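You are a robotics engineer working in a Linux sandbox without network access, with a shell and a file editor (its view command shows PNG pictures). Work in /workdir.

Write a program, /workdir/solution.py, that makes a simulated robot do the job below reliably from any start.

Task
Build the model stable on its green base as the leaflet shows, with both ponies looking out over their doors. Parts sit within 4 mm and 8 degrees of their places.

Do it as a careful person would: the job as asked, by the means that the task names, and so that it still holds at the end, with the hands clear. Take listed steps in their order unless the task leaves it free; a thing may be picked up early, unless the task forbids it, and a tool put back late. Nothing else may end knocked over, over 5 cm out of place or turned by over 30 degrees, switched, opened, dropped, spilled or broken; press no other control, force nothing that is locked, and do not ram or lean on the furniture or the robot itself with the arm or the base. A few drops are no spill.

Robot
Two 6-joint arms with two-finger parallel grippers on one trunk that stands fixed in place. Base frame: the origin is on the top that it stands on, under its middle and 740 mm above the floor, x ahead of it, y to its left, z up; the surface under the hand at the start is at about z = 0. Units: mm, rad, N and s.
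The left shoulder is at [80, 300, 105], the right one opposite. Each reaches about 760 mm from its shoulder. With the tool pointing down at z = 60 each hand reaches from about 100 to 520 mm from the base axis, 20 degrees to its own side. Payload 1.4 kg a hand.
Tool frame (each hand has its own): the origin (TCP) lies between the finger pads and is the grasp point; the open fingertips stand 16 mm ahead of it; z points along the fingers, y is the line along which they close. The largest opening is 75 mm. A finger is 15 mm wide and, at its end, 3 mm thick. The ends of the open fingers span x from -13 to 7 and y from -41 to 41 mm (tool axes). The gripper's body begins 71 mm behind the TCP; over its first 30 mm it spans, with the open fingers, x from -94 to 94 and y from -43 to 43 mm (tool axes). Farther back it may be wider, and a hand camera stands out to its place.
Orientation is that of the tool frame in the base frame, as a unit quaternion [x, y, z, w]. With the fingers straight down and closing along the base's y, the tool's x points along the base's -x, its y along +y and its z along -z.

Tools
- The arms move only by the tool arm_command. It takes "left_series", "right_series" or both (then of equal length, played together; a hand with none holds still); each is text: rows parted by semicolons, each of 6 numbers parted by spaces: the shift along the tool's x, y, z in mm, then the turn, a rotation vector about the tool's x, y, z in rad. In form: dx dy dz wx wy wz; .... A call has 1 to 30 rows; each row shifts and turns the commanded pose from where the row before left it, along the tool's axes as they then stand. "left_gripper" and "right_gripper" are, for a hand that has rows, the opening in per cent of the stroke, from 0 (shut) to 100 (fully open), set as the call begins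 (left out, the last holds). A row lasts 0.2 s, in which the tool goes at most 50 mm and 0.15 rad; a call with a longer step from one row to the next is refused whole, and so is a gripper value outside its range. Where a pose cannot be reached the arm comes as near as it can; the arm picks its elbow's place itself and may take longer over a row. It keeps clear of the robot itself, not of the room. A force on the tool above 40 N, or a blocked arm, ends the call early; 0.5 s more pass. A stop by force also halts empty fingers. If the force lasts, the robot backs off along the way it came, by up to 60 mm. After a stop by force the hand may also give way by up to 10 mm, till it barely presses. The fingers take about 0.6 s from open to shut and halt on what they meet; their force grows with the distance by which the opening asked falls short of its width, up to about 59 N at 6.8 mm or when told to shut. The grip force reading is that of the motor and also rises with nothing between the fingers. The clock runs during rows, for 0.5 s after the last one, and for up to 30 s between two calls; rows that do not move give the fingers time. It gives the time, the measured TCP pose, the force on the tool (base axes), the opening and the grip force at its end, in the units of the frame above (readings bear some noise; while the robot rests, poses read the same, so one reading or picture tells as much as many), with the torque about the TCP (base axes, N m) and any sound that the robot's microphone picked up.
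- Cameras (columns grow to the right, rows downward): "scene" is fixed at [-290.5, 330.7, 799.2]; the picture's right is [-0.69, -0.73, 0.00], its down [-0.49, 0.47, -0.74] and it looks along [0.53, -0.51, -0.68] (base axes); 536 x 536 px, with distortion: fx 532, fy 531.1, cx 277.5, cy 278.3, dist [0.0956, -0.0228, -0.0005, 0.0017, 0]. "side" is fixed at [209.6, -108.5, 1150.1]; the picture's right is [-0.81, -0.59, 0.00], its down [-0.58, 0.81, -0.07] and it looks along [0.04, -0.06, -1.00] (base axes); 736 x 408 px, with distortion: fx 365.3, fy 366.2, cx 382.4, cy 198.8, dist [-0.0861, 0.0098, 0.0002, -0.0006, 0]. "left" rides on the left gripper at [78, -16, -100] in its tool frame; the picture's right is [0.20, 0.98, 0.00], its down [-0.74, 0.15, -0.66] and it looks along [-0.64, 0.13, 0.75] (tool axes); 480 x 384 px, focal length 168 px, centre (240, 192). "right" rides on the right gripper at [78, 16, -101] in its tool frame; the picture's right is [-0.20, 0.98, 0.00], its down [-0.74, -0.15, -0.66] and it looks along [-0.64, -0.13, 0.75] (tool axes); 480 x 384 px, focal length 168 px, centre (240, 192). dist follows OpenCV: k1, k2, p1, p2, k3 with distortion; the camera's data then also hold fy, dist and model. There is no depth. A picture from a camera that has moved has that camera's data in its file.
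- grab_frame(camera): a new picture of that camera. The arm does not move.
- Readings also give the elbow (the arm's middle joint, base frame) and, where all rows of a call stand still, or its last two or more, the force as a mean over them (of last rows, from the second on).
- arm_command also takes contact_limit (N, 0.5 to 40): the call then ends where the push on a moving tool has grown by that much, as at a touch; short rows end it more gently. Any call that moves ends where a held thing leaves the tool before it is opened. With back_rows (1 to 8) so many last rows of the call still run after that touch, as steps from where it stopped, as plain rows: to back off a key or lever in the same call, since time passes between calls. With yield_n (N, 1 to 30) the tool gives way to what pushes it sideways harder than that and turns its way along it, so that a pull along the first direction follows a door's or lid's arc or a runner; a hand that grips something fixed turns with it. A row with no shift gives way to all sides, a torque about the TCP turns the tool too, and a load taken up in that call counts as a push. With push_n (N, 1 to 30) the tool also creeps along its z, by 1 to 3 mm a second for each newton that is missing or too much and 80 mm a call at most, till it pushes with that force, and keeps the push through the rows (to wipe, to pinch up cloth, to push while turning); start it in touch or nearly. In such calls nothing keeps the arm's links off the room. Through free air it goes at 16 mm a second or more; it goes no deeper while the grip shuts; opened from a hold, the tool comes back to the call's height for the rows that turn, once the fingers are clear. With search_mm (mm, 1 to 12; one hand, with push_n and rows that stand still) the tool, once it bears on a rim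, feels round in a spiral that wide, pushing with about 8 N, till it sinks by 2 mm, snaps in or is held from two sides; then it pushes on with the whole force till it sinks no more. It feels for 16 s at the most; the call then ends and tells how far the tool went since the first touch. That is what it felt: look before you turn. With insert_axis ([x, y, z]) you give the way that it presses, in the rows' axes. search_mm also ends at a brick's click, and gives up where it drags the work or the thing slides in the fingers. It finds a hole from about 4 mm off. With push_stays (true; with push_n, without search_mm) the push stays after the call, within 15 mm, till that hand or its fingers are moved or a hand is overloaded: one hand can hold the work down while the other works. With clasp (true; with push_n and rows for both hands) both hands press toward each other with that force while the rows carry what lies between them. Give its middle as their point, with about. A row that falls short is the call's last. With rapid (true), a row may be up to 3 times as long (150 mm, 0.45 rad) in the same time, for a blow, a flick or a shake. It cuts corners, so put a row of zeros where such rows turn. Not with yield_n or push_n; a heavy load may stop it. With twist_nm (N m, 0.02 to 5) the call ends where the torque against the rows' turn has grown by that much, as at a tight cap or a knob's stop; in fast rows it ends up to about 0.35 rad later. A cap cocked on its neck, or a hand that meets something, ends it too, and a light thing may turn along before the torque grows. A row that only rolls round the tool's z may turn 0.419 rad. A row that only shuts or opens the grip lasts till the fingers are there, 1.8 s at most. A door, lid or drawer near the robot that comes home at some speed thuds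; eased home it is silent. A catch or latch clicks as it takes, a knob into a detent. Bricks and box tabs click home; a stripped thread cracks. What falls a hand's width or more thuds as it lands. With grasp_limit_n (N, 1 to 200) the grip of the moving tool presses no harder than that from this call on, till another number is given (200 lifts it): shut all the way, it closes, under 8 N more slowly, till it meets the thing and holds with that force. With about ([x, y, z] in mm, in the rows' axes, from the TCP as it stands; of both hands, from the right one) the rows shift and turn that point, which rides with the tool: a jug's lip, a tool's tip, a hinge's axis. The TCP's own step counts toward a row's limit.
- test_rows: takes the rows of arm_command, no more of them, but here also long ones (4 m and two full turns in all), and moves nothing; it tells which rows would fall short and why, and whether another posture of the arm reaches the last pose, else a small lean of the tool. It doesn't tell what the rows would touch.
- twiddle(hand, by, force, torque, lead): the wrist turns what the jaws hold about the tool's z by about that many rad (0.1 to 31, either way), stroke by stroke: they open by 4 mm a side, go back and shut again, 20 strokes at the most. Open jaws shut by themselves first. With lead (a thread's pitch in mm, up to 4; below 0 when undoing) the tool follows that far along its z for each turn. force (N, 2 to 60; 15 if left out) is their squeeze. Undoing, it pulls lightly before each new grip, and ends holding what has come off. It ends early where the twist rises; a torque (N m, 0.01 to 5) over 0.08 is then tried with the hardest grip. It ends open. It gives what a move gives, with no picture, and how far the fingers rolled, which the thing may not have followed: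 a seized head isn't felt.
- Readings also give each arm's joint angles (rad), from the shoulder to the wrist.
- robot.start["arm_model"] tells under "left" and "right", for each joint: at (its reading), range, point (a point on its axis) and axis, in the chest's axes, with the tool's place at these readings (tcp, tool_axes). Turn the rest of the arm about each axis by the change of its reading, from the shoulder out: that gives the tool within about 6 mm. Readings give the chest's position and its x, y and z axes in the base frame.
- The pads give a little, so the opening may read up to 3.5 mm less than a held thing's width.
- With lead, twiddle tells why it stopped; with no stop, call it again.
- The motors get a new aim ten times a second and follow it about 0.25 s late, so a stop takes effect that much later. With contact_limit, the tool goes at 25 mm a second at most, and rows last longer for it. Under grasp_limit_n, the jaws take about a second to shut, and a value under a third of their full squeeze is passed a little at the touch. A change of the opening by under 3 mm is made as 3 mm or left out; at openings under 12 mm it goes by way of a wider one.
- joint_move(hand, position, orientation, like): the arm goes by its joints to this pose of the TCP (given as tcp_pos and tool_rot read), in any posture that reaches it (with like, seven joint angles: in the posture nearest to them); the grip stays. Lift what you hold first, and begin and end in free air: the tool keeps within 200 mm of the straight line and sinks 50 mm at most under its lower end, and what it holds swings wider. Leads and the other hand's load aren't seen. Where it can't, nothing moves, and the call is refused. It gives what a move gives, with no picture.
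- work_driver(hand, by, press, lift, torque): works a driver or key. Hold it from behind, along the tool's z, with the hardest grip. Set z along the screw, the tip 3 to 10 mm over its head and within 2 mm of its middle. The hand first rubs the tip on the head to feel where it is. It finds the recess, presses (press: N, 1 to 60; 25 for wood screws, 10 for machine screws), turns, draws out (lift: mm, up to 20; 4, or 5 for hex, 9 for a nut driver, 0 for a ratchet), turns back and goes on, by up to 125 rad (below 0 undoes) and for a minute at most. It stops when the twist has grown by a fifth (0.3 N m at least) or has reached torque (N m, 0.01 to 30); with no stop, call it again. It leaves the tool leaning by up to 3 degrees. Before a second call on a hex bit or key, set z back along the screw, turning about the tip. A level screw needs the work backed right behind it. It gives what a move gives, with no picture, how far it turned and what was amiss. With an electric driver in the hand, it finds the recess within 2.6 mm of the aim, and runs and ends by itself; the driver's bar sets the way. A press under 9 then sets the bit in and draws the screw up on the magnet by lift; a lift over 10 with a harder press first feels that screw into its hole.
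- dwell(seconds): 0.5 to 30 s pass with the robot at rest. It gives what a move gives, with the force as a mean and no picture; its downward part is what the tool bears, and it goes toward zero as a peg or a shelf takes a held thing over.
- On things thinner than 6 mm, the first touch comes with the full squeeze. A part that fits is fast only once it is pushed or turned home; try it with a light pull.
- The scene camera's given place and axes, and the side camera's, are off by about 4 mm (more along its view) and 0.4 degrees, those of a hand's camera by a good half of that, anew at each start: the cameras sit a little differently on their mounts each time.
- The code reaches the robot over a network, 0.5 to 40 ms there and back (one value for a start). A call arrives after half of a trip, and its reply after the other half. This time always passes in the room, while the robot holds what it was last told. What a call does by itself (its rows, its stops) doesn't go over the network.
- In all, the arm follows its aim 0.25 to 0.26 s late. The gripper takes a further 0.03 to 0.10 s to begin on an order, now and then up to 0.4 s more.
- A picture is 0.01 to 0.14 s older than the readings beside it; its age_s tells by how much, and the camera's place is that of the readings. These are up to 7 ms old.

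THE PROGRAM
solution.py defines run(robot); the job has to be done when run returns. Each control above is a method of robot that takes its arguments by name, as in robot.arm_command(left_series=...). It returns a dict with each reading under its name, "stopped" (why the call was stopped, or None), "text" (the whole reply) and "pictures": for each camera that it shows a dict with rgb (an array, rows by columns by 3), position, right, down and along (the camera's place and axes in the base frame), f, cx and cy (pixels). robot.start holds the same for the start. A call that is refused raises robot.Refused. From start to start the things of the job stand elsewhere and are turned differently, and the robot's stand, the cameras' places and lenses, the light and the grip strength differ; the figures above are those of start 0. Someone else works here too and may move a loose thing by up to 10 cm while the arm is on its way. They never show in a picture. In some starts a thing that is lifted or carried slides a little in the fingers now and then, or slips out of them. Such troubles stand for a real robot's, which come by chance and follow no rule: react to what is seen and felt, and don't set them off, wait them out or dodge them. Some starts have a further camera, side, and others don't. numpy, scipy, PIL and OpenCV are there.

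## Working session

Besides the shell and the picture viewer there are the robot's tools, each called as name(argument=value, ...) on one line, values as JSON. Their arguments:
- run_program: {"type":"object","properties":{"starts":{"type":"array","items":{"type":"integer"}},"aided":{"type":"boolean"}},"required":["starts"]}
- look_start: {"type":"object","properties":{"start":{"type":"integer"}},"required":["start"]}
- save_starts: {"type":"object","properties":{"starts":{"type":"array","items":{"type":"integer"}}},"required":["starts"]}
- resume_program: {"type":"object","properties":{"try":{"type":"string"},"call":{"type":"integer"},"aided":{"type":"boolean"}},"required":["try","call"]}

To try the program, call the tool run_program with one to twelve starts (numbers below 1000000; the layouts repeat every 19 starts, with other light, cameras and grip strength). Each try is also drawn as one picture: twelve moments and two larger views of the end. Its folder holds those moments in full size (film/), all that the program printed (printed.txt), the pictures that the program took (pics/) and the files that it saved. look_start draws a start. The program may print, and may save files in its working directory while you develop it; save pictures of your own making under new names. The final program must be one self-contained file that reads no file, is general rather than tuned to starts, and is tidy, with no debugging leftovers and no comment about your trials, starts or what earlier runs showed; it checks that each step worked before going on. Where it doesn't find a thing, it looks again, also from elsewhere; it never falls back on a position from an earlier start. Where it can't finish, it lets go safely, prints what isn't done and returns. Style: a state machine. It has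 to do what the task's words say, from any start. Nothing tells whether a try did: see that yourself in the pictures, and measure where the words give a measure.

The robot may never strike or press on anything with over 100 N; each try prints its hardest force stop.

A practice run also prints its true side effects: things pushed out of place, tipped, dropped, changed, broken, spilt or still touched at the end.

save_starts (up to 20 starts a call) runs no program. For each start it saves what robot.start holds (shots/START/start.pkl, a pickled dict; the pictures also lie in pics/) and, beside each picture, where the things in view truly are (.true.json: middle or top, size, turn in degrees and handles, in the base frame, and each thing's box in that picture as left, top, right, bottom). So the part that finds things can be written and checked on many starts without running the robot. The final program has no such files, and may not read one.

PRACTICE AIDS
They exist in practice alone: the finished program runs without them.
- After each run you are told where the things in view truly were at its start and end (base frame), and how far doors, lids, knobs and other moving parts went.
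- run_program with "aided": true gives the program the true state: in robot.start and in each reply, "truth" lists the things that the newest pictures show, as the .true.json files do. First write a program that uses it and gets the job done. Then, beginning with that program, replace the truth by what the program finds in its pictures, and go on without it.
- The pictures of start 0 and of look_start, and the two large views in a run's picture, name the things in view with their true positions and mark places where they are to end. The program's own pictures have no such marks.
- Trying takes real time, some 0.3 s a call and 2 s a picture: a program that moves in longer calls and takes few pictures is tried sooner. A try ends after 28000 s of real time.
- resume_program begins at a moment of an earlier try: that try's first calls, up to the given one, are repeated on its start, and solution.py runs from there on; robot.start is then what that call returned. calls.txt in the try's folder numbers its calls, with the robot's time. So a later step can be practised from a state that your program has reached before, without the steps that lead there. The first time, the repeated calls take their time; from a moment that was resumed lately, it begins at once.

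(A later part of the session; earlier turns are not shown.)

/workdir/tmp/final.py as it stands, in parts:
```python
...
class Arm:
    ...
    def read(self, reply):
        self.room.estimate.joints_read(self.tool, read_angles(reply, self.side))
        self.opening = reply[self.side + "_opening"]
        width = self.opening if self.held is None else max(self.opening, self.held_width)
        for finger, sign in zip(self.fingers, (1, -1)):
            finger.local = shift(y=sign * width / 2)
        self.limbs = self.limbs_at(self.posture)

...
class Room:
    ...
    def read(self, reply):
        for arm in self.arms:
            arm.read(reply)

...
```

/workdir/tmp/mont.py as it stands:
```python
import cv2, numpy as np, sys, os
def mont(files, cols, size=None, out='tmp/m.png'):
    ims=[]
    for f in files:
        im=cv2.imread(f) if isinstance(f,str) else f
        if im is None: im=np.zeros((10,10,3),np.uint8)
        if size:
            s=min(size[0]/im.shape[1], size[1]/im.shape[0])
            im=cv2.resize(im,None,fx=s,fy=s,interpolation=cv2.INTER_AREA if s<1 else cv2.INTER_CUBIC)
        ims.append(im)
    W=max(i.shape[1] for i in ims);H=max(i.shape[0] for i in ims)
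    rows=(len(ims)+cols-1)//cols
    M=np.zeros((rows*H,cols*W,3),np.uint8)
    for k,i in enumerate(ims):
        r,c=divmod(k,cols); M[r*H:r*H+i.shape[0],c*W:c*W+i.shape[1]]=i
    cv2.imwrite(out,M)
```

View /workdir/tmp/m.png

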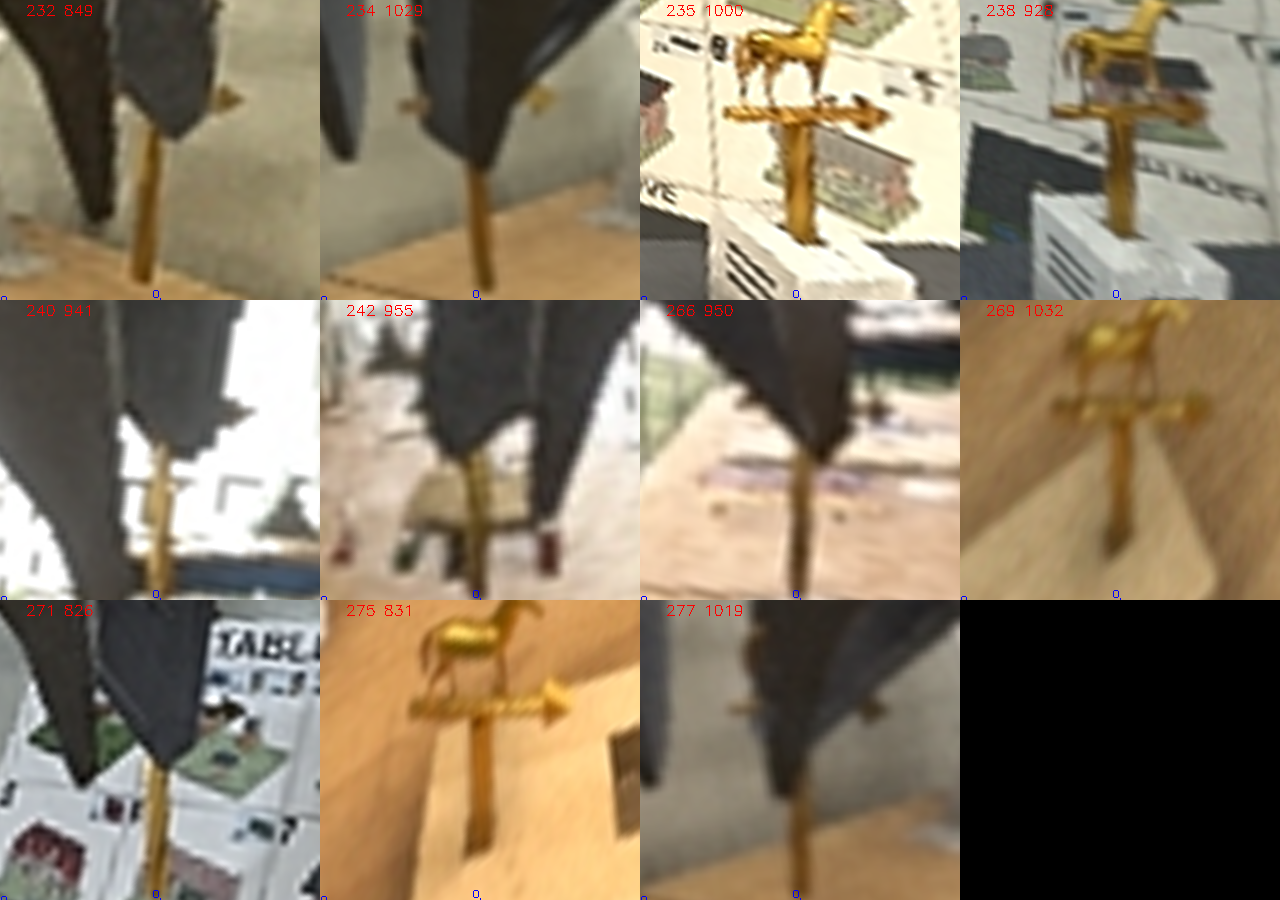

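```bash
cd /workdir && cat > tmp/lint.py <<'E'
import ast,collections,re
src=open('/workdir/tmp/final.py').read();tree=ast.parse(src)
loads=collections.Counter()
for n in ast.walk(tree):
    if isinstance(n,ast.Name) and isinstance(n.ctx,ast.Load): loads[n.id]+=1
    if isinstance(n,ast.Attribute) and isinstance(n.ctx,ast.Load): loads[n.attr]+=1
for n in ast.walk(tree):
    if isinstance(n,(ast.FunctionDef,ast.ClassDef)) and not loads[n.name] and not n.name.startswith('__'): print('unused def',n.name)
    if isinstance(n,(ast.Import,ast.ImportFrom)):
        for a in n.names:
            if not loads[a.asname or a.name]: print('unused import',a.name)
    if isinstance(n,ast.Attribute) and isinstance(n.ctx,ast.Store) and not loads[n.attr]: print('unused attr',n.attr,n.lineno)
    if isinstance(n,ast.Name) and isinstance(n.ctx,ast.Store) and not loads[n.id] and n.id!='_': print('unused name',n.id,n.lineno)
    if isinstance(n,ast.FunctionDef):
        l={m.id for m in ast.walk(n) if isinstance(m,ast.Name) and isinstance(m.ctx,ast.Load)}
        for m in ast.walk(n):
            if isinstance(m,ast.Name) and isinstance(m.ctx,ast.Store) and m.id not in l and m.id!='_': print('unused local',n.name,m.id,m.lineno)
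        for a in n.args.args:
            if a.arg not in l and a.arg!='self': print('unused arg',n.name,a.arg)
L=src.split('\n');print(len(L),'lines;',[(i+1,len(l)) for i,l in enumerate(L) if len(l)>120])
E
python tmp/lint.py; sed -n 30,175p src/10_math.py; sed -n 140,214p src/30_vision.py
```

```text
2498 lines; [(298, 127), (299, 121), (384, 122), (385, 127), (587, 127), (620, 122), (827, 122), (918, 121), (931, 122), (1150, 123), (1193, 123), (1214, 123), (1239, 126), (1305, 122), (1309, 121), (1472, 124), (1527, 121), (1608, 130), (1625, 121), (1651, 121), (1681, 124), (1773, 127), (1792, 126), (1796, 125), (1869, 134), (1882, 122), (1922, 122), (1927, 127), (2148, 121), (2173, 127)]


def rot_x(a):
    c, s = np.cos(a), np.sin(a)
    return np.array([[1, 0, 0, 0], [0, c, -s, 0], [0, s, c, 0], [0, 0, 0, 1]])


def rot_y(a):
    c, s = np.cos(a), np.sin(a)
    return np.array([[c, 0, s, 0], [0, 1, 0, 0], [-s, 0, c, 0], [0, 0, 0, 1]])


def rot_z(a):
    c, s = np.cos(a), np.sin(a)
    return np.array([[c, -s, 0, 0], [s, c, 0, 0], [0, 0, 1, 0], [0, 0, 0, 1]])


def flat(x, y, yaw, z=0.0):
    """An upright pose."""
    return shift(x, y, z) @ rot_z(yaw)


def span(a, b):
    """The upright pose midway between two points, with its x from a to b."""
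    x, y, z = (a + b) / 2
    return flat(x, y, np.arctan2(b[1] - a[1], b[0] - a[0]), z)


def twist(d):
    """The pose for a shift d[:3] and a rotation vector d[3:]."""
    return pose(cv2.Rodrigues(np.array(d[3:], float))[0], d[:3])


def untwist(T):
    return np.r_[T[:3, 3], Rotation.from_matrix(T[:3, :3]).as_rotvec()]


def inverse(T):
    return pose(T[:3, :3].T, -T[:3, :3].T @ T[:3, 3])


def apply(T, points):
    return np.asarray(points, float) @ T[:3, :3].T + T[:3, 3]


def about(point, T):
    """The motion T, carried out about a point instead of the origin."""
    return pose(p=point) @ T @ pose(p=-np.asarray(point, float))


def skew(v):
    return np.array([[0, -v[2], v[1]], [v[2], 0, -v[0]], [-v[1], v[0], 0]])


def adjoint(T):
    """Turns a small twist in the frame T into the same motion in the outer frame."""
    A = np.zeros((6, 6))
    A[:3, :3] = A[3:, 3:] = T[:3, :3]
    A[:3, 3:] = skew(T[:3, 3]) @ T[:3, :3]
    return A


def heading(T):
    return np.arctan2(T[1, 0] - T[0, 1], T[0, 0] + T[1, 1])


def place_of(T):
    return np.array([T[0, 3], T[1, 3], heading(T)])


def upright(T):
    return flat(*place_of(T), T[2, 3])


def lean(T):
    return np.arccos(np.clip(T[2, 2], -1, 1))


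def wrap(a):
    return (a + np.pi) % (2 * np.pi) - np.pi


def apart(A, B):
    """The distance and the angle between two poses."""
    cosine = (np.sum(A[:3, :3] * B[:3, :3]) - 1) / 2
    return norm(A[:3, 3] - B[:3, 3]), np.arccos(np.clip(cosine, -1, 1))


def line(A, B, mm=10.0, rad=0.05):
    """Poses along the straight way from A to B, without A."""
    turn, way = untwist(inverse(A) @ B)[3:], B[:3, 3] - A[:3, 3]
    count = max(1, int(np.ceil(max(norm(way) / mm, norm(turn) / rad))))
    return [pose(p=way * k / count) @ A @ twist(np.r_[0, 0, 0, turn * k / count]) for k in range(1, count + 1)]


# ---------------------------------------------------------------- the arms' kinematics

SIDES = {"left": 1.0, "right": -1.0}
UPPER_ARM, FOREARM, WRIST, TOOL = 264.0, np.array([-60.0, 0.0, 245.0]), 74.0, np.array([44.0, 0.0, 166.3])
JOINT_AXES = (2, 1, 1, 1, 0, 2)
JOINT_LOW = np.array([-2.5, -1.5359, 0.45, -1.5359, -1.5359, -2.0595])
JOINT_HIGH = np.array([2.5, 2.0595, 3.054, 1.5359, 1.5359, 2.0595])
SHOULDERS = {side: np.array([60.0, 300.0 * sign, 105.0]) for side, sign in SIDES.items()}


def links(shoulder, q):
    """The frames of the six joints and that of the tool."""
    steps = (pose(p=shoulder) @ rot_z(q[0]), shift(20) @ rot_y(q[1]), shift(z=UPPER_ARM) @ rot_y(q[2]),
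             pose(p=FOREARM) @ rot_y(q[3]), shift(z=WRIST) @ rot_x(q[4]), rot_z(q[5]), pose(p=TOOL))
    return list(itertools.accumulate(steps, np.matmul))


def forward(shoulder, q):
    return links(shoulder, q)[-1]


def solve(shoulder, T, margin=0.0):
    """The joint angles for a pose of the tool, or None if they are not that far within their limits."""
    wrist = T[:3, 3] - T[:3, :3] @ TOOL - shoulder
    yaw = np.arctan2(wrist[1], wrist[0])
    M = rot_z(-yaw) @ T
    pitch = np.arctan2(M[0, 2], M[2, 2]) % (2 * np.pi)
    r, z = np.hypot(wrist[0], wrist[1]) - 20 - WRIST * np.sin(pitch), wrist[2] - WRIST * np.cos(pitch)
    forearm = np.hypot(FOREARM[0], FOREARM[2])
    cosine = (r * r + z * z - UPPER_ARM ** 2 - forearm ** 2) / (2 * UPPER_ARM * forearm)
    if abs(cosine) > 1:
        return None
    bend = np.arccos(cosine)
    upper = np.arctan2(r, z) - np.arctan2(forearm * np.sin(bend), UPPER_ARM + forearm * cosine)
    elbow = bend + np.arctan2(-FOREARM[0], FOREARM[2])
    q = np.array([yaw, upper, elbow, pitch - upper - elbow, -np.arcsin(np.clip(M[1, 2], -1, 1)),
                  np.arctan2(M[1, 0], M[1, 1])])
    return q if slack(q) >= margin else None


def slack(q):
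    """How far the nearest joint is from its limit."""
    return min((q - JOINT_LOW).min(), (JOINT_HIGH - q).min())


def joint_motions(shoulder, q):
    """The tool's twist in the base frame for a turn of each joint (6 x 6)."""
    frames = np.array(links(shoulder, q)[:6])
    axes = frames[np.arange(6), :3, JOINT_AXES]
    return np.vstack([np.cross(frames[:, :3, 3], axes).T, axes.T])
        away = (self.offsets - expected[:, None]) / reach
        best = (np.minimum(self.strength, 1) + 0.1 * self.strength - 0.3 * away ** 2 - 9 * (abs(away) > 1)).argmax(1)
        rows, middle, around = np.arange(len(best))[:, None], best[:, None] + 5, np.arange(-4, 5)
        light = (self.profiles[rows, middle + np.arange(-5, 6)] / 255) ** 2.2
        rise = np.einsum("nsk,nk->ns", light[:, 2:] - light[:, :-2], light[:, 8] - light[:, 2])
        rise = np.maximum(rise - 0.5 * rise[:, 2:-2].max(1, keepdims=True), 0) + 1e-9
        return self.offsets[best] + self.STEP * (rise @ around) / rise.sum(1), self.strength[rows[:, 0], best]


def match_outline(view, shape, seen, others, root, random):
    """Seeks a shape near a pose in the camera's frame, even where it has moved far in the picture. The columns of root
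    are its likely twists in its own frame. Tells the best twist, and how much more of the outline shows after it
    than if the shape had stayed, give or take a pixel sideways."""
    tones = tone(view.rgb)

    def shown(seen, edges, own, twists, blur):
        """How well each edge point shows, with the right paints on its sides, after each of these twists."""
        moved = own @ Rotation.from_rotvec(twists[:, 3:]).as_matrix().transpose(0, 2, 1) + twists[:, None, :3]
        pixels = view.project(apply(seen, moved))
        sides = np.array([cv2.remap(tones, (pixels + step * edges.normals).astype(np.float32), None, cv2.INTER_LINEAR,
                                    borderMode=cv2.BORDER_REPLICATE) for step in (-blur, blur)])
        paints = edges.paints.T[:, None]
        miss = np.sum(((sides - TONES[paints]) * (0.7, 0.7, 0.4)) ** 2, -1) * (paints < ROUGH)
        return np.tanh(norm(sides[1] - sides[0], axis=2) / (0.4 * blur)) / np.prod(1 + miss, 0)

    def climb(seen, best, widths):
        T = seen @ twist(root @ best)
        edges = Render(view, [(shape, T)] + others).edges([0], 1.5, any_background=True)
        if len(edges.item) < 20:
            return best, 0.0
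        own, best = apply(inverse(T), edges.points), best[None]
        weights = (0.3 + norm(edges.slopes() @ adjoint(T) @ root, axis=1)) ** 0.7
        for width in widths:
            steps = width * random.normal(size=(400, root.shape[1])) * random.random((400, 1))
            tries = np.vstack([best, best[random.integers(len(best), size=400)] + steps])
            scores = shown(seen, edges, own, tries @ root.T, 0.8 + 0.6 * width) @ weights / weights.sum()
            scores -= 0.002 * np.sum(tries ** 2, 1)
            best = tries[np.argsort(-scores)[:10]]
        return best[0], scores.max()

    best = start = np.zeros(root.shape[1])
    for widths in ((2.5, 1.5, 0.8, 0.4, 0.2), (0.8, 0.4, 0.2, 0.1), (0.1, 0.05)):
        best, score = climb(seen, best, widths)
    return root @ best, score - max(climb(rot_y(aside / view.focal) @ seen, start, (0.1, 0.05))[1] for aside in (-0.9, 0, 0.9))


# ---------------------------------------------------------------- what is known of the room

class Frame:
    """A frame whose pose in its parent's is estimated, with a shape if it is a thing."""
    size = 6

    def __init__(self, name, parent, local, shape=None):
        self.name, self.parent, self.local, self.shape = name, parent, local, shape
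        self.slot = None

    @property
    def world(self):
        return self.local if self.parent is None else self.parent.world @ self.local

    def chain(self):
        return [self] + ([] if self.parent is None else self.parent.chain())

    def motions(self):
        """Its twist in the base frame for each of its errors, which are twists in its parent's frame."""
        return np.eye(6) if self.parent is None else adjoint(self.parent.world)

    def root(self, spread):
        """The errors that go with standard deviations along its own axes."""
        return adjoint(self.local) * spread

    def correct(self, change):
        self.local = expm(np.block([[skew(change[3:]), change[:3, None]], [np.zeros(4)]])) @ self.local
```

```bash
cd /workdir && sed -n 256,395p src/30_vision.py; sed -n 150,196p src/40_space.py; sed -n 24,55p src/20_shapes.py; sed -n 78,148p src/20_shapes.py | grep -v "^$" | head -60; sed -n 170,200p src/20_shapes.py
```

```text
    def correct(self, change):
        self.errors = self.errors + change
        self.set_angles(self.angles)


class Estimate:
    """A Kalman filter over all frames, fed with the edges that pictures show."""
    PIXEL_NOISE = 0.8

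    def __init__(self):
        self.frames, self.covariance = [], np.zeros((0, 0))
        self.random = np.random.default_rng(0)

    def add(self, frame, spread):
        start = len(self.covariance)
        frame.slot = slice(start, start + frame.size)
        self.frames.append(frame)
        self.covariance = np.pad(self.covariance, (0, frame.size))
        self.loosen(frame, spread)
        return frame

    def loosen(self, frame, spread):
        self.widen(frame, frame.root(spread))

    def widen(self, frame, root):
        self.covariance[frame.slot, frame.slot] += root @ root.T

    def put(self, frame, parent, local, spread):
        """Forgets what was known of a frame and gives it a new parent and pose."""
        frame.parent, frame.local = parent, local
        self.covariance[frame.slot], self.covariance[:, frame.slot] = 0, 0
        self.loosen(frame, spread)

    def remember(self):
        return self.covariance.copy(), [{**vars(frame)} for frame in self.frames]

    def recall(self, memory):
        self.covariance = memory[0].copy()
        for frame, state in zip(self.frames, memory[1]):
            vars(frame).update(state)

    def joints_read(self, tool, angles):
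        """The play of a joint is drawn anew as far as the arm has moved."""
        moved = abs(angles - tool.angles)
        kept = np.where(moved > 5e-4, 0.8, 0.98) * np.exp(-norm(moved) / 0.3)
        play = slice(tool.slot.stop - 6, tool.slot.stop)
        self.covariance[play] *= kept[:, None]
        self.covariance[:, play] *= kept
        self.covariance[play, play] += np.diag(tool.PLAY ** 2 * (1 - kept ** 2))
        tool.errors = tool.errors * np.r_[np.ones(tool.size - 6), kept]
        tool.set_angles(angles)

    def motions(self, frame, seen_from):
        """The twist of a frame in the frame seen_from, for each of the filter's states."""
        result = np.zeros((6, len(self.covariance)))
        for sign, chain in ((1, frame.chain()), (-1, seen_from.chain())):
            for link in chain:
                result[:, link.slot] += sign * link.motions()
        return adjoint(inverse(seen_from.world)) @ result

    def spread(self, frame, seen_from):
        """The standard deviations of a frame's pose against another, along its own axes."""
        motions = self.motions(seen_from, frame)
        return np.sqrt(np.maximum(np.diag(motions @ self.covariance @ motions.T), 0))

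    def correct(self, change):
        for frame in self.frames:
            if change[frame.slot].any():
                frame.correct(change[frame.slot])

    def observe(self, view, camera, things, others):
        """Fits the things to a picture; others only hide them. Tells how much of each thing's outline was found."""
        values, vectors = np.linalg.eigh(self.covariance)
        root = vectors[:, values > 1e-12] * np.sqrt(values[values > 1e-12])
        state, information = np.zeros(root.shape[1]), np.eye(root.shape[1])
        for turn in range(3):
            edges = self.expected_edges(view, camera, things, others)
            if len(edges.item) < 5:
                break
            effect = self.effect(edges, camera, things) @ root
            reach = np.clip(np.ceil(3 * np.percentile(norm(effect, axis=1), 80)), 3, 24) if turn == 0 else 5 - turn
            edges.scan(reach + 2)
            step = self.search(edges, effect) if turn == 0 else np.zeros(len(state))
            step, information = self.refine(edges, effect, state, step, (4.0, 2.5, 2.0)[turn])
            self.correct(root @ step)
            state += step
        self.covariance = root @ np.linalg.solve(information, root.T)
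        return self.support(view, camera, things, others)

    @staticmethod
    def expected_edges(view, camera, things, others):
        back = inverse(camera.world)
        render = Render(view, [(thing.shape, back @ thing.world) for thing in things + others])
        return render.edges(list(range(len(things))))

    def effect(self, edges, camera, things):
        """How far each edge point moves in the picture for each of the filter's states."""
        slopes, effect = edges.slopes(), np.zeros((len(edges.item), len(self.covariance)))
        for k in np.unique(edges.item):
            effect[edges.item == k] = slopes[edges.item == k] @ self.motions(things[k], camera)
        return effect

    def search(self, edges, effect):
        """Tries many likely states at once and narrows in on the one that meets the most edges."""
        values, vectors = np.linalg.eigh(effect.T @ effect)
        vectors = vectors[:, values > 100][:, -14:]
        shifts = (effect @ vectors / edges.STEP).astype(np.float32)
        gain = np.clip(edges.strength, 0, 0.8).astype(np.float32)
        rows, middle = np.arange(len(gain)) * gain.shape[1], gain.shape[1] // 2
        best = np.zeros((1, vectors.shape[1]))
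        for width in (1.2, 0.6, 0.4, 0.25, 0.15, 0.1, 0.05):
            moved = self.random.normal(size=(400, best.shape[1])) * (self.random.random((400, best.shape[1])) < 0.6)
            tries = np.vstack([best, best[self.random.integers(len(best), size=400)] + width * moved])
            blur = 0.5 + 0.3 * width * np.median(norm(shifts, axis=1))
            smooth = cv2.GaussianBlur(gain, (2 * int(2 * blur) + 1, 1), blur).ravel()
            where = np.clip(tries.astype(np.float32) @ shifts.T + (middle + 0.5), 0, 2 * middle).astype(np.int32)
            score = 0.5 * smooth[rows + where].sum(1) - 0.5 * np.sum(tries ** 2, 1)
            best = tries[np.argsort(-score)[:8]]
        return vectors @ best[0]

    def refine(self, edges, effect, state, step, reach):
        """Robust least squares on the edges' offsets."""
        for width in (reach / 2, reach / 4, 0.45):
            offsets, strength = edges.locate(effect @ step, reach)
            for _ in range(2):
                miss = (offsets - effect @ step) / width
                weights = np.clip(4 * strength - 0.6, 0, 1) / (1 + miss ** 2) ** 1.5 / self.PIXEL_NOISE ** 2
                information = effect.T @ (weights[:, None] * effect) + np.eye(len(state))
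                step = np.linalg.solve(information, effect.T @ (weights * offsets) - state)
        return step, information

    def support(self, view, camera, things, others):
        """For each thing, how many edge points should show and how many of them do."""
        edges = self.expected_edges(view, camera, things, others)
        found = np.zeros(len(edges.item), bool)
        if len(found):
            edges.scan(2)
            offsets, strength = edges.locate(np.zeros(len(found)), 1.5)
            found = (abs(offsets) < 1.0) & (strength > 0.25)
        return {thing: (np.sum(edges.item == k), np.sum(found[edges.item == k])) for k, thing in enumerate(things)}


def find_way(start, goal, gap, random, margin=25.0):
    """Postures that lead from start to goal with gap(q) above a margin, which may narrow near the ends; or None."""
    ends = [(q, min(margin, gap(q) - 2)) for q in (start, goal)]

    def spare(q):
        return gap(q) - min([margin] + [least + 0.08 * joint_distance(q, end) for end, least in ends])

    def advance(a, b):
        """The farthest posture toward b that can be reached from a, and whether that is b."""
        length, gone, reached = joint_distance(a, b), 0.0, a
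        while True:
            q = a + (b - a) * min(gone / max(length, 1e-9), 1)
            room = spare(q)
            if room < 0:
                return reached, False
            if gone >= length:
                return b, True
            reached, gone = q, gone + max(6.0, 0.8 * room)

    def grow(tree, target):
        nearest = min(tree, key=lambda way: joint_distance(way[-1], target))
        reached, arrived = advance(nearest[-1], target)
        if arrived or joint_distance(reached, nearest[-1]) > 10:
            tree.append(nearest + [reached])
        return arrived

    def shorten(way):
        for _ in range(25 * (len(way) > 2)):
            i, j = sorted(random.choice(len(way) - 1, 2, replace=False))
            a, b = (way[k] + (way[k + 1] - way[k]) * random.random() for k in (i, j))
            if advance(a, b)[1]:
                way = way[:i + 1] + [a, b] + way[j + 1:]
        return way

    if advance(start, goal)[1]:
        return [start, goal]
    trees = [[start]], [[goal]]
    for turn in range(400):
        mine, other = trees[turn % 2], trees[1 - turn % 2]
        middle = start + (goal - start) * random.random() + np.array([0, -0.15, -0.15, 0, 0, 0])
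        target = np.clip(middle + random.normal(size=6) * min(0.15 + turn / 300, 0.7), JOINT_LOW + 0.05, JOINT_HIGH - 0.05)
        grow(mine, target)
        if grow(other, mine[-1][-1]):
            return shorten(trees[0][-1] + trees[1][-1][-2::-1])
    return None
    def face(self, corner, u, v, paint, three=False):
        self.faces.append(np.array([corner, u, v], float))
        self.three.append(three)
        self.paints.append(PAINT[paint])

    def outline(self, points):
        self.edges += [np.array([a, b], float) for a, b in zip(points, np.roll(points, -1, 0))]

    def polygon(self, points, paint):
        points = np.array(points, float)
        for b, c in zip(points[1:], points[2:]):
            self.face(points[0], b - points[0], c - points[0], paint, three=True)
        self.outline(points)

    def patch(self, corner, u, v, paint):
        self.face(corner, u, v, paint)
        self.outline(np.array(corner) + np.array([np.zeros(3), u, np.add(u, v), v]))

    def box(self, low, high, paint, top=None, holes=(), solid=True):
        """A box; each hole in its top is (x, y, length, width, depth, the walls' paint, the floor's)."""
        low, size = np.array(low, float), np.subtract(high, low)
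        sides = np.diag(size)
        for k in range(3):
            u, v = sides[(k + 1) % 3], sides[(k + 2) % 3]
            self.patch(low, v, u, paint)
            if k < 2:
                self.patch(low + sides[k], u, v, paint)
        self.pierced_top(low, high, top or paint, holes)
        if solid:
            self.solid(low, high)
        return self

        self.solids.append((T @ pose(p=np.add(low, high) / 2), np.subtract(high, low) / 2))
        return self
    def dots(self, count, random):
        """Random points of its telling paints: places, normals as long as the area that each stands for, paints."""
        normals = np.cross(self.faces[:, 1], self.faces[:, 2]) * (1 - self.three[:, None] / 2)
        areas = norm(normals, axis=1)
        areas *= (normals[:, 2] > -0.9 * areas) & np.isin(self.paints, self.telling)
        face = random.choice(len(areas), count, p=areas / areas.sum())
        parts = random.random((count, 2))
        parts = np.where((self.three[face] * parts.sum(1) > 1)[:, None], 1 - parts, parts)
        places = self.faces[face, 0] + np.einsum("nk,nkj->nj", parts, self.faces[face, 1:])
        return places, normals[face] / areas[face, None] * areas.sum() / count, self.paints[face]
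    def done(self, *telling):
        """Ends the description; the telling paints are those by which the shape is sought."""
        self.telling = [PAINT[paint] for paint in telling]
        self.faces, self.paints = np.array(self.faces), np.array(self.paints)
        self.three = np.array(self.three, np.float32)
        unique = {tuple(sorted(map(tuple, np.round(edge, 4)))): edge for edge in self.edges}
        self.edges = np.array(list(unique.values()))
        self.corners = np.array(list(itertools.product(*zip(self.edges.min((0, 1)), self.edges.max((0, 1))))))
        return self
# The kit. Each part's origin is the middle of its underside; the stable's front is the base's -y.
BASE_TOP, SOCKET_DEPTH, RECESS_DEPTH, RACK_TOP, RACK_FLOOR, VANE_DEPTH = 16.0, 11.0, 4.3, 19.5, 5.0, 16.3
POST_HEIGHT, PANEL_HALF, WALL_HEIGHT, DOOR_HEIGHT = 117.0, 50.5, 100.0, 56.0
SOCKETS = [(x, y) for y in (80, -30) for x in (-110, 0, 110)]
STALLS, TROUGH_PLACE = [(-55, 25), (55, 25)], (55, -72)
POST_HOLES, VANE_HOLE = [48.0 * (k - 2.5) for k in range(6)], 163.2
PANEL_SLOTS = [39.0 * (3 - k) for k in range(7)]
CUPOLA_HALF, CUPOLA_TOP = 13.0, 72.0
def base_shape():
    holes = [(x, y, 18.8, 18.8, SOCKET_DEPTH, "socket", "socket") for x, y in SOCKETS]
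    holes += [(x, y, 29.4, 59.4, RECESS_DEPTH, "socket", "grass") for x, y in STALLS]
    holes += [(*TROUGH_PLACE, 51.4, 23.4, RECESS_DEPTH, "socket", "grass")]
    return Shape().box((-130, -97, 0), (130, 97, BASE_TOP), "grass side", "grass", holes).done("grass")
def post_rack_shape():
    depth = RACK_TOP - RACK_FLOOR
    holes = [(x, 0, 20.4, 20.4, depth, "hole", "hole") for x in POST_HOLES] + [(VANE_HOLE, 0, 7.4, 7.4, depth, "hole", "hole")]
    return Shape().box((-139, -24, 0), (177, 24, RACK_TOP), "rack side", "rack", holes).done("rack", "rack side", "hole")
def panel_rack_shape():
    holes = [(0, y, 104.5, 7.2, RACK_TOP - RACK_FLOOR, "hole", "hole") for y in PANEL_SLOTS]
    return Shape().box((-58.1, -135.4, 0), (58.1, 135.4, RACK_TOP), "rack side", "rack", holes).done("hole")
def post_shape():
    shape = Shape().box((-9, -9, 0), (9, 9, SOCKET_DEPTH), "white", solid=False)
    shape.box((-4.1, -4.1, SOCKET_DEPTH), (4.1, 4.1, POST_HEIGHT), "groove", "white top", solid=False)
    for x, y in itertools.product((-9, 2.85), repeat=2):
        shape.box((x, y, SOCKET_DEPTH), (x + 6.15, y + 6.15, POST_HEIGHT), "white", "white top", solid=False)
    return shape.solid((-9, -9, 0), (9, 9, POST_HEIGHT)).done("white")
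def panel_shape(paint, height, prints, *telling):
    """A panel with prints (half width, bottom, top, paint) on both faces, each over the one before."""
    shape = Shape().box((-PANEL_HALF, -2.5, 0), (PANEL_HALF, 2.5, height), paint, paint + " top")
    for layer, (half, bottom, top, colour) in enumerate(prints, 1):
        for sign in (1, -1):
            shape.patch((-half * sign, -(2.5 + 0.01 * layer) * sign, bottom), (2 * half * sign, 0, 0),
                        (top - bottom) * UP, colour)
    return shape.done(*telling)

def wall_shape():
    return panel_shape("red", WALL_HEIGHT, [(50.4, 95.2, 99.9, "white"), (17.2, 53, 82.5, "white"),
                                            (14.5, 55.5, 80, "unknown")], "red", "red top")


def divider_shape():
    return panel_shape("tan", WALL_HEIGHT, [(42.5, 59.2, 92.5, "bars")])


def door_shape():
    return panel_shape("green", DOOR_HEIGHT, [(44, 0, 55, "white"), (38, 5, 50, "unknown")], "green top")


def leaflet_shape():
    """A card that leans back on its stand; its origin is the middle of its lower edge."""
    shape, slope = Shape(), np.array([151.0, 0, 262.0])
    shape.patch((0, 212.4, 0), (0, -424.8, 0), 0.4 * slope, "paper")
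    shape.patch((0, 212.4, 0) + 0.4 * slope, (0, -424.8, 0), 0.6 * slope, "unknown")
    return shape.solid((0, -213, 0), (90, 213, 303), rot_y(np.arctan2(slope[0], slope[2]))).done("paper")


def pony_shape(coat):
    shape = Shape().box((-29, -14, 0), (29, 14, 6.2), "straw")
    for points in ([(-25, 6, 38), (-25, 6, 53), (-16, 9, 37), (-16, 9, 55), (22, 7, 37), (22, 7, 54)],
                   [(10, 4, 52), (24, 4, 45), (25, 2, 76), (33, 3, 66)], [(29, 3, 77), (31, 3, 65), (47, 2, 62)]):
        shape.hull(points + [(x, -y, z) for x, y, z in points], coat)
    shape.box((-36, -1.5, 24), (-25, 1.5, 55), "unknown").solid((-24, -9, 6), (23, 9, 56))
    return shape.solid((12, -4, 56), (38, 4, 79)).solid((38, -3.5, 58), (47, 3.5, 70)).done(coat, "straw")
```

```bash
cd /workdir && grep -n "\.spread(" src/*.py dev/h.py dev/v.py; awk 'length>120 && !/note\(/ {print FILENAME":"FNR": "$0}' src/*.py
```

```text
src/20_shapes.py:122:     holes = [(x, 0, 20.4, 20.4, depth, "hole", "hole") for x in POST_HOLES] + [(VANE_HOLE, 0, 7.4, 7.4, depth, "hole", "hole")]
src/20_shapes.py:123:     return Shape().box((-139, -24, 0), (177, 24, RACK_TOP), "rack side", "rack", holes).done("rack", "rack side", "hole")
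src/20_shapes.py:208:     shape.box((-15, -3, 51), (9, 3, 69), "unknown", solid=False).box((4, -1.5, 69), (16, 1.5, 77), "unknown", solid=False)
src/20_shapes.py:209:     return shape.solid((-3, -3, 0), (3, 3, 46)).solid((-18, -3, 46), (16, 3, 77)).solid((15, -4, 44), (23, 4, 52)).done("gold")
src/30_vision.py:183:     return root @ best, score - max(climb(rot_y(aside / view.focal) @ seen, start, (0.1, 0.05))[1] for aside in (-0.9, 0, 0.9))
src/30_vision.py:216:     """A hand's true frame. Its joints read wrong by a constant, a sag and some play, and its shoulder is a little off."""
src/35_finding.py:26:         miss = (tones - (*chroma, brightness)) @ rot_z(angle)[:3, :3] / (0.13 + 0.14 * vivid, 0.08 + 0.05 * vivid, spread)
src/35_finding.py:117:         areas = np.maximum(-np.sum(turns @ looks.normals.T * points, 1), 0) * view.focal ** 2 / norm(points, axis=1) ** 3
src/35_finding.py:130:             self.evidence[COLOUR[paint], rows[paints == paint], columns[paints == paint]]) for paint in self.looks.paints)
src/40_space.py:192:         target = np.clip(middle + random.normal(size=6) * min(0.15 + turn / 300, 0.7), JOINT_LOW + 0.05, JOINT_HIGH - 0.05)
src/45_parts.py:37:     def __init__(self, name, shape, grips=(), foot=None, turns=1, room=10.0, force=50.0, drop=0.0, leans=(0, 0), play=1.0):
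src/45_parts.py:58:     return [grip_at((0, 0, 24.5), yaw, tilt, width, width / 50) for yaw, width in ((0, 22), (90, 50), (180, 22), (270, 50))
src/45_parts.py:83: DOOR = Kind("door", door_shape(), panel_grips([(42, 0), (49, 0.3), (56, 1)]), PANEL_FOOT, 2, room=6, drop=16, leans=(0.07, 0))
src/50_arm.py:21:     return np.array([sign * angles[0], angles[1], angles[3], angles[4], sign * (angles[5] - np.pi / 2), sign * angles[6]])
src/50_arm.py:25:     """One arm with its gripper and camera. Goals are true poses; it allows for the readings' errors and for friction."""
src/50_arm.py:188:         for turn, tilt, height, back in itertools.product(np.linspace(-1.5, 1.5, 7), range(0, 49, 12), (160, 190, 230, 280),
src/60_room.py:43:         self.rack_seats += [Seat(VANE, self.post_rack, flat(VANE_HOLE, 0, np.pi / 2, RACK_TOP - VANE_DEPTH), VANE_DEPTH)]
src/60_room.py:124:         frames = [self.trunk] + [thing for thing in self.things if self.unseen.isdisjoint(thing.chain()) and thing not in without]
src/60_room.py:141:         """Follows a thing that may have slid or sunk far; the columns of root are its likely twists in its own frame."""
src/60_room.py:168:             self.estimate.observe(shot.view, arm.camera, [thing for thing in near if thing not in misfits] + arm.fingers,
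src/60_room.py:199:         """Fits a thing to its best pictures from a first guess. Tells how well they bear it out, and what is then known."""
src/70_plan.py:40:         return grip.cost + likeness + self.awkwardness(arm, grip, self.kind.room, [world, shift(z=depth + 8) @ upright(world)])
src/70_plan.py:59:         return way_out(arm.tool, world @ grip.pose, hand_balls(arm.side, grip.width + 2 * room_to_open), space, self.boldness)
src/70_plan.py:63:         return [Move(arm, self.thing, grip, seat, turn, cost + self.setting(arm, grip, seat.world @ rot_z(turn), seat.depth))
src/70_plan.py:136:                 first = sooner.best_drag(thing.world, place, spare) if swivels else sooner.best_move(thing.world, depth, place, spare)
src/70_plan.py:149:     """The stroke that the vane needs before it can be taken, to be made while the roof is not yet in the way; or None."""
src/70_plan.py:189:         postures = [solve(arm.tool.shoulder, base @ shift(z=z) @ seat.local @ grip.pose, -1) for z in (seat.depth + 6, 0)]
src/70_plan.py:194:     return min(max(ease(seat, grip) for grip in grips) for step in room.steps for seat in step if seat.kind in (WALL, DIVIDER))
src/80_handling.py:188:         self.arm, self.room, self.thing, self.seat, self.turn = move.arm, move.arm.room, move.thing, move.seat, move.turn
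src/80_handling.py:213:         return apply(inverse(self.rim) @ self.thing.world, [(*self.foot.half * signs, 0) for signs in self.foot.corners])[:, 2]
```

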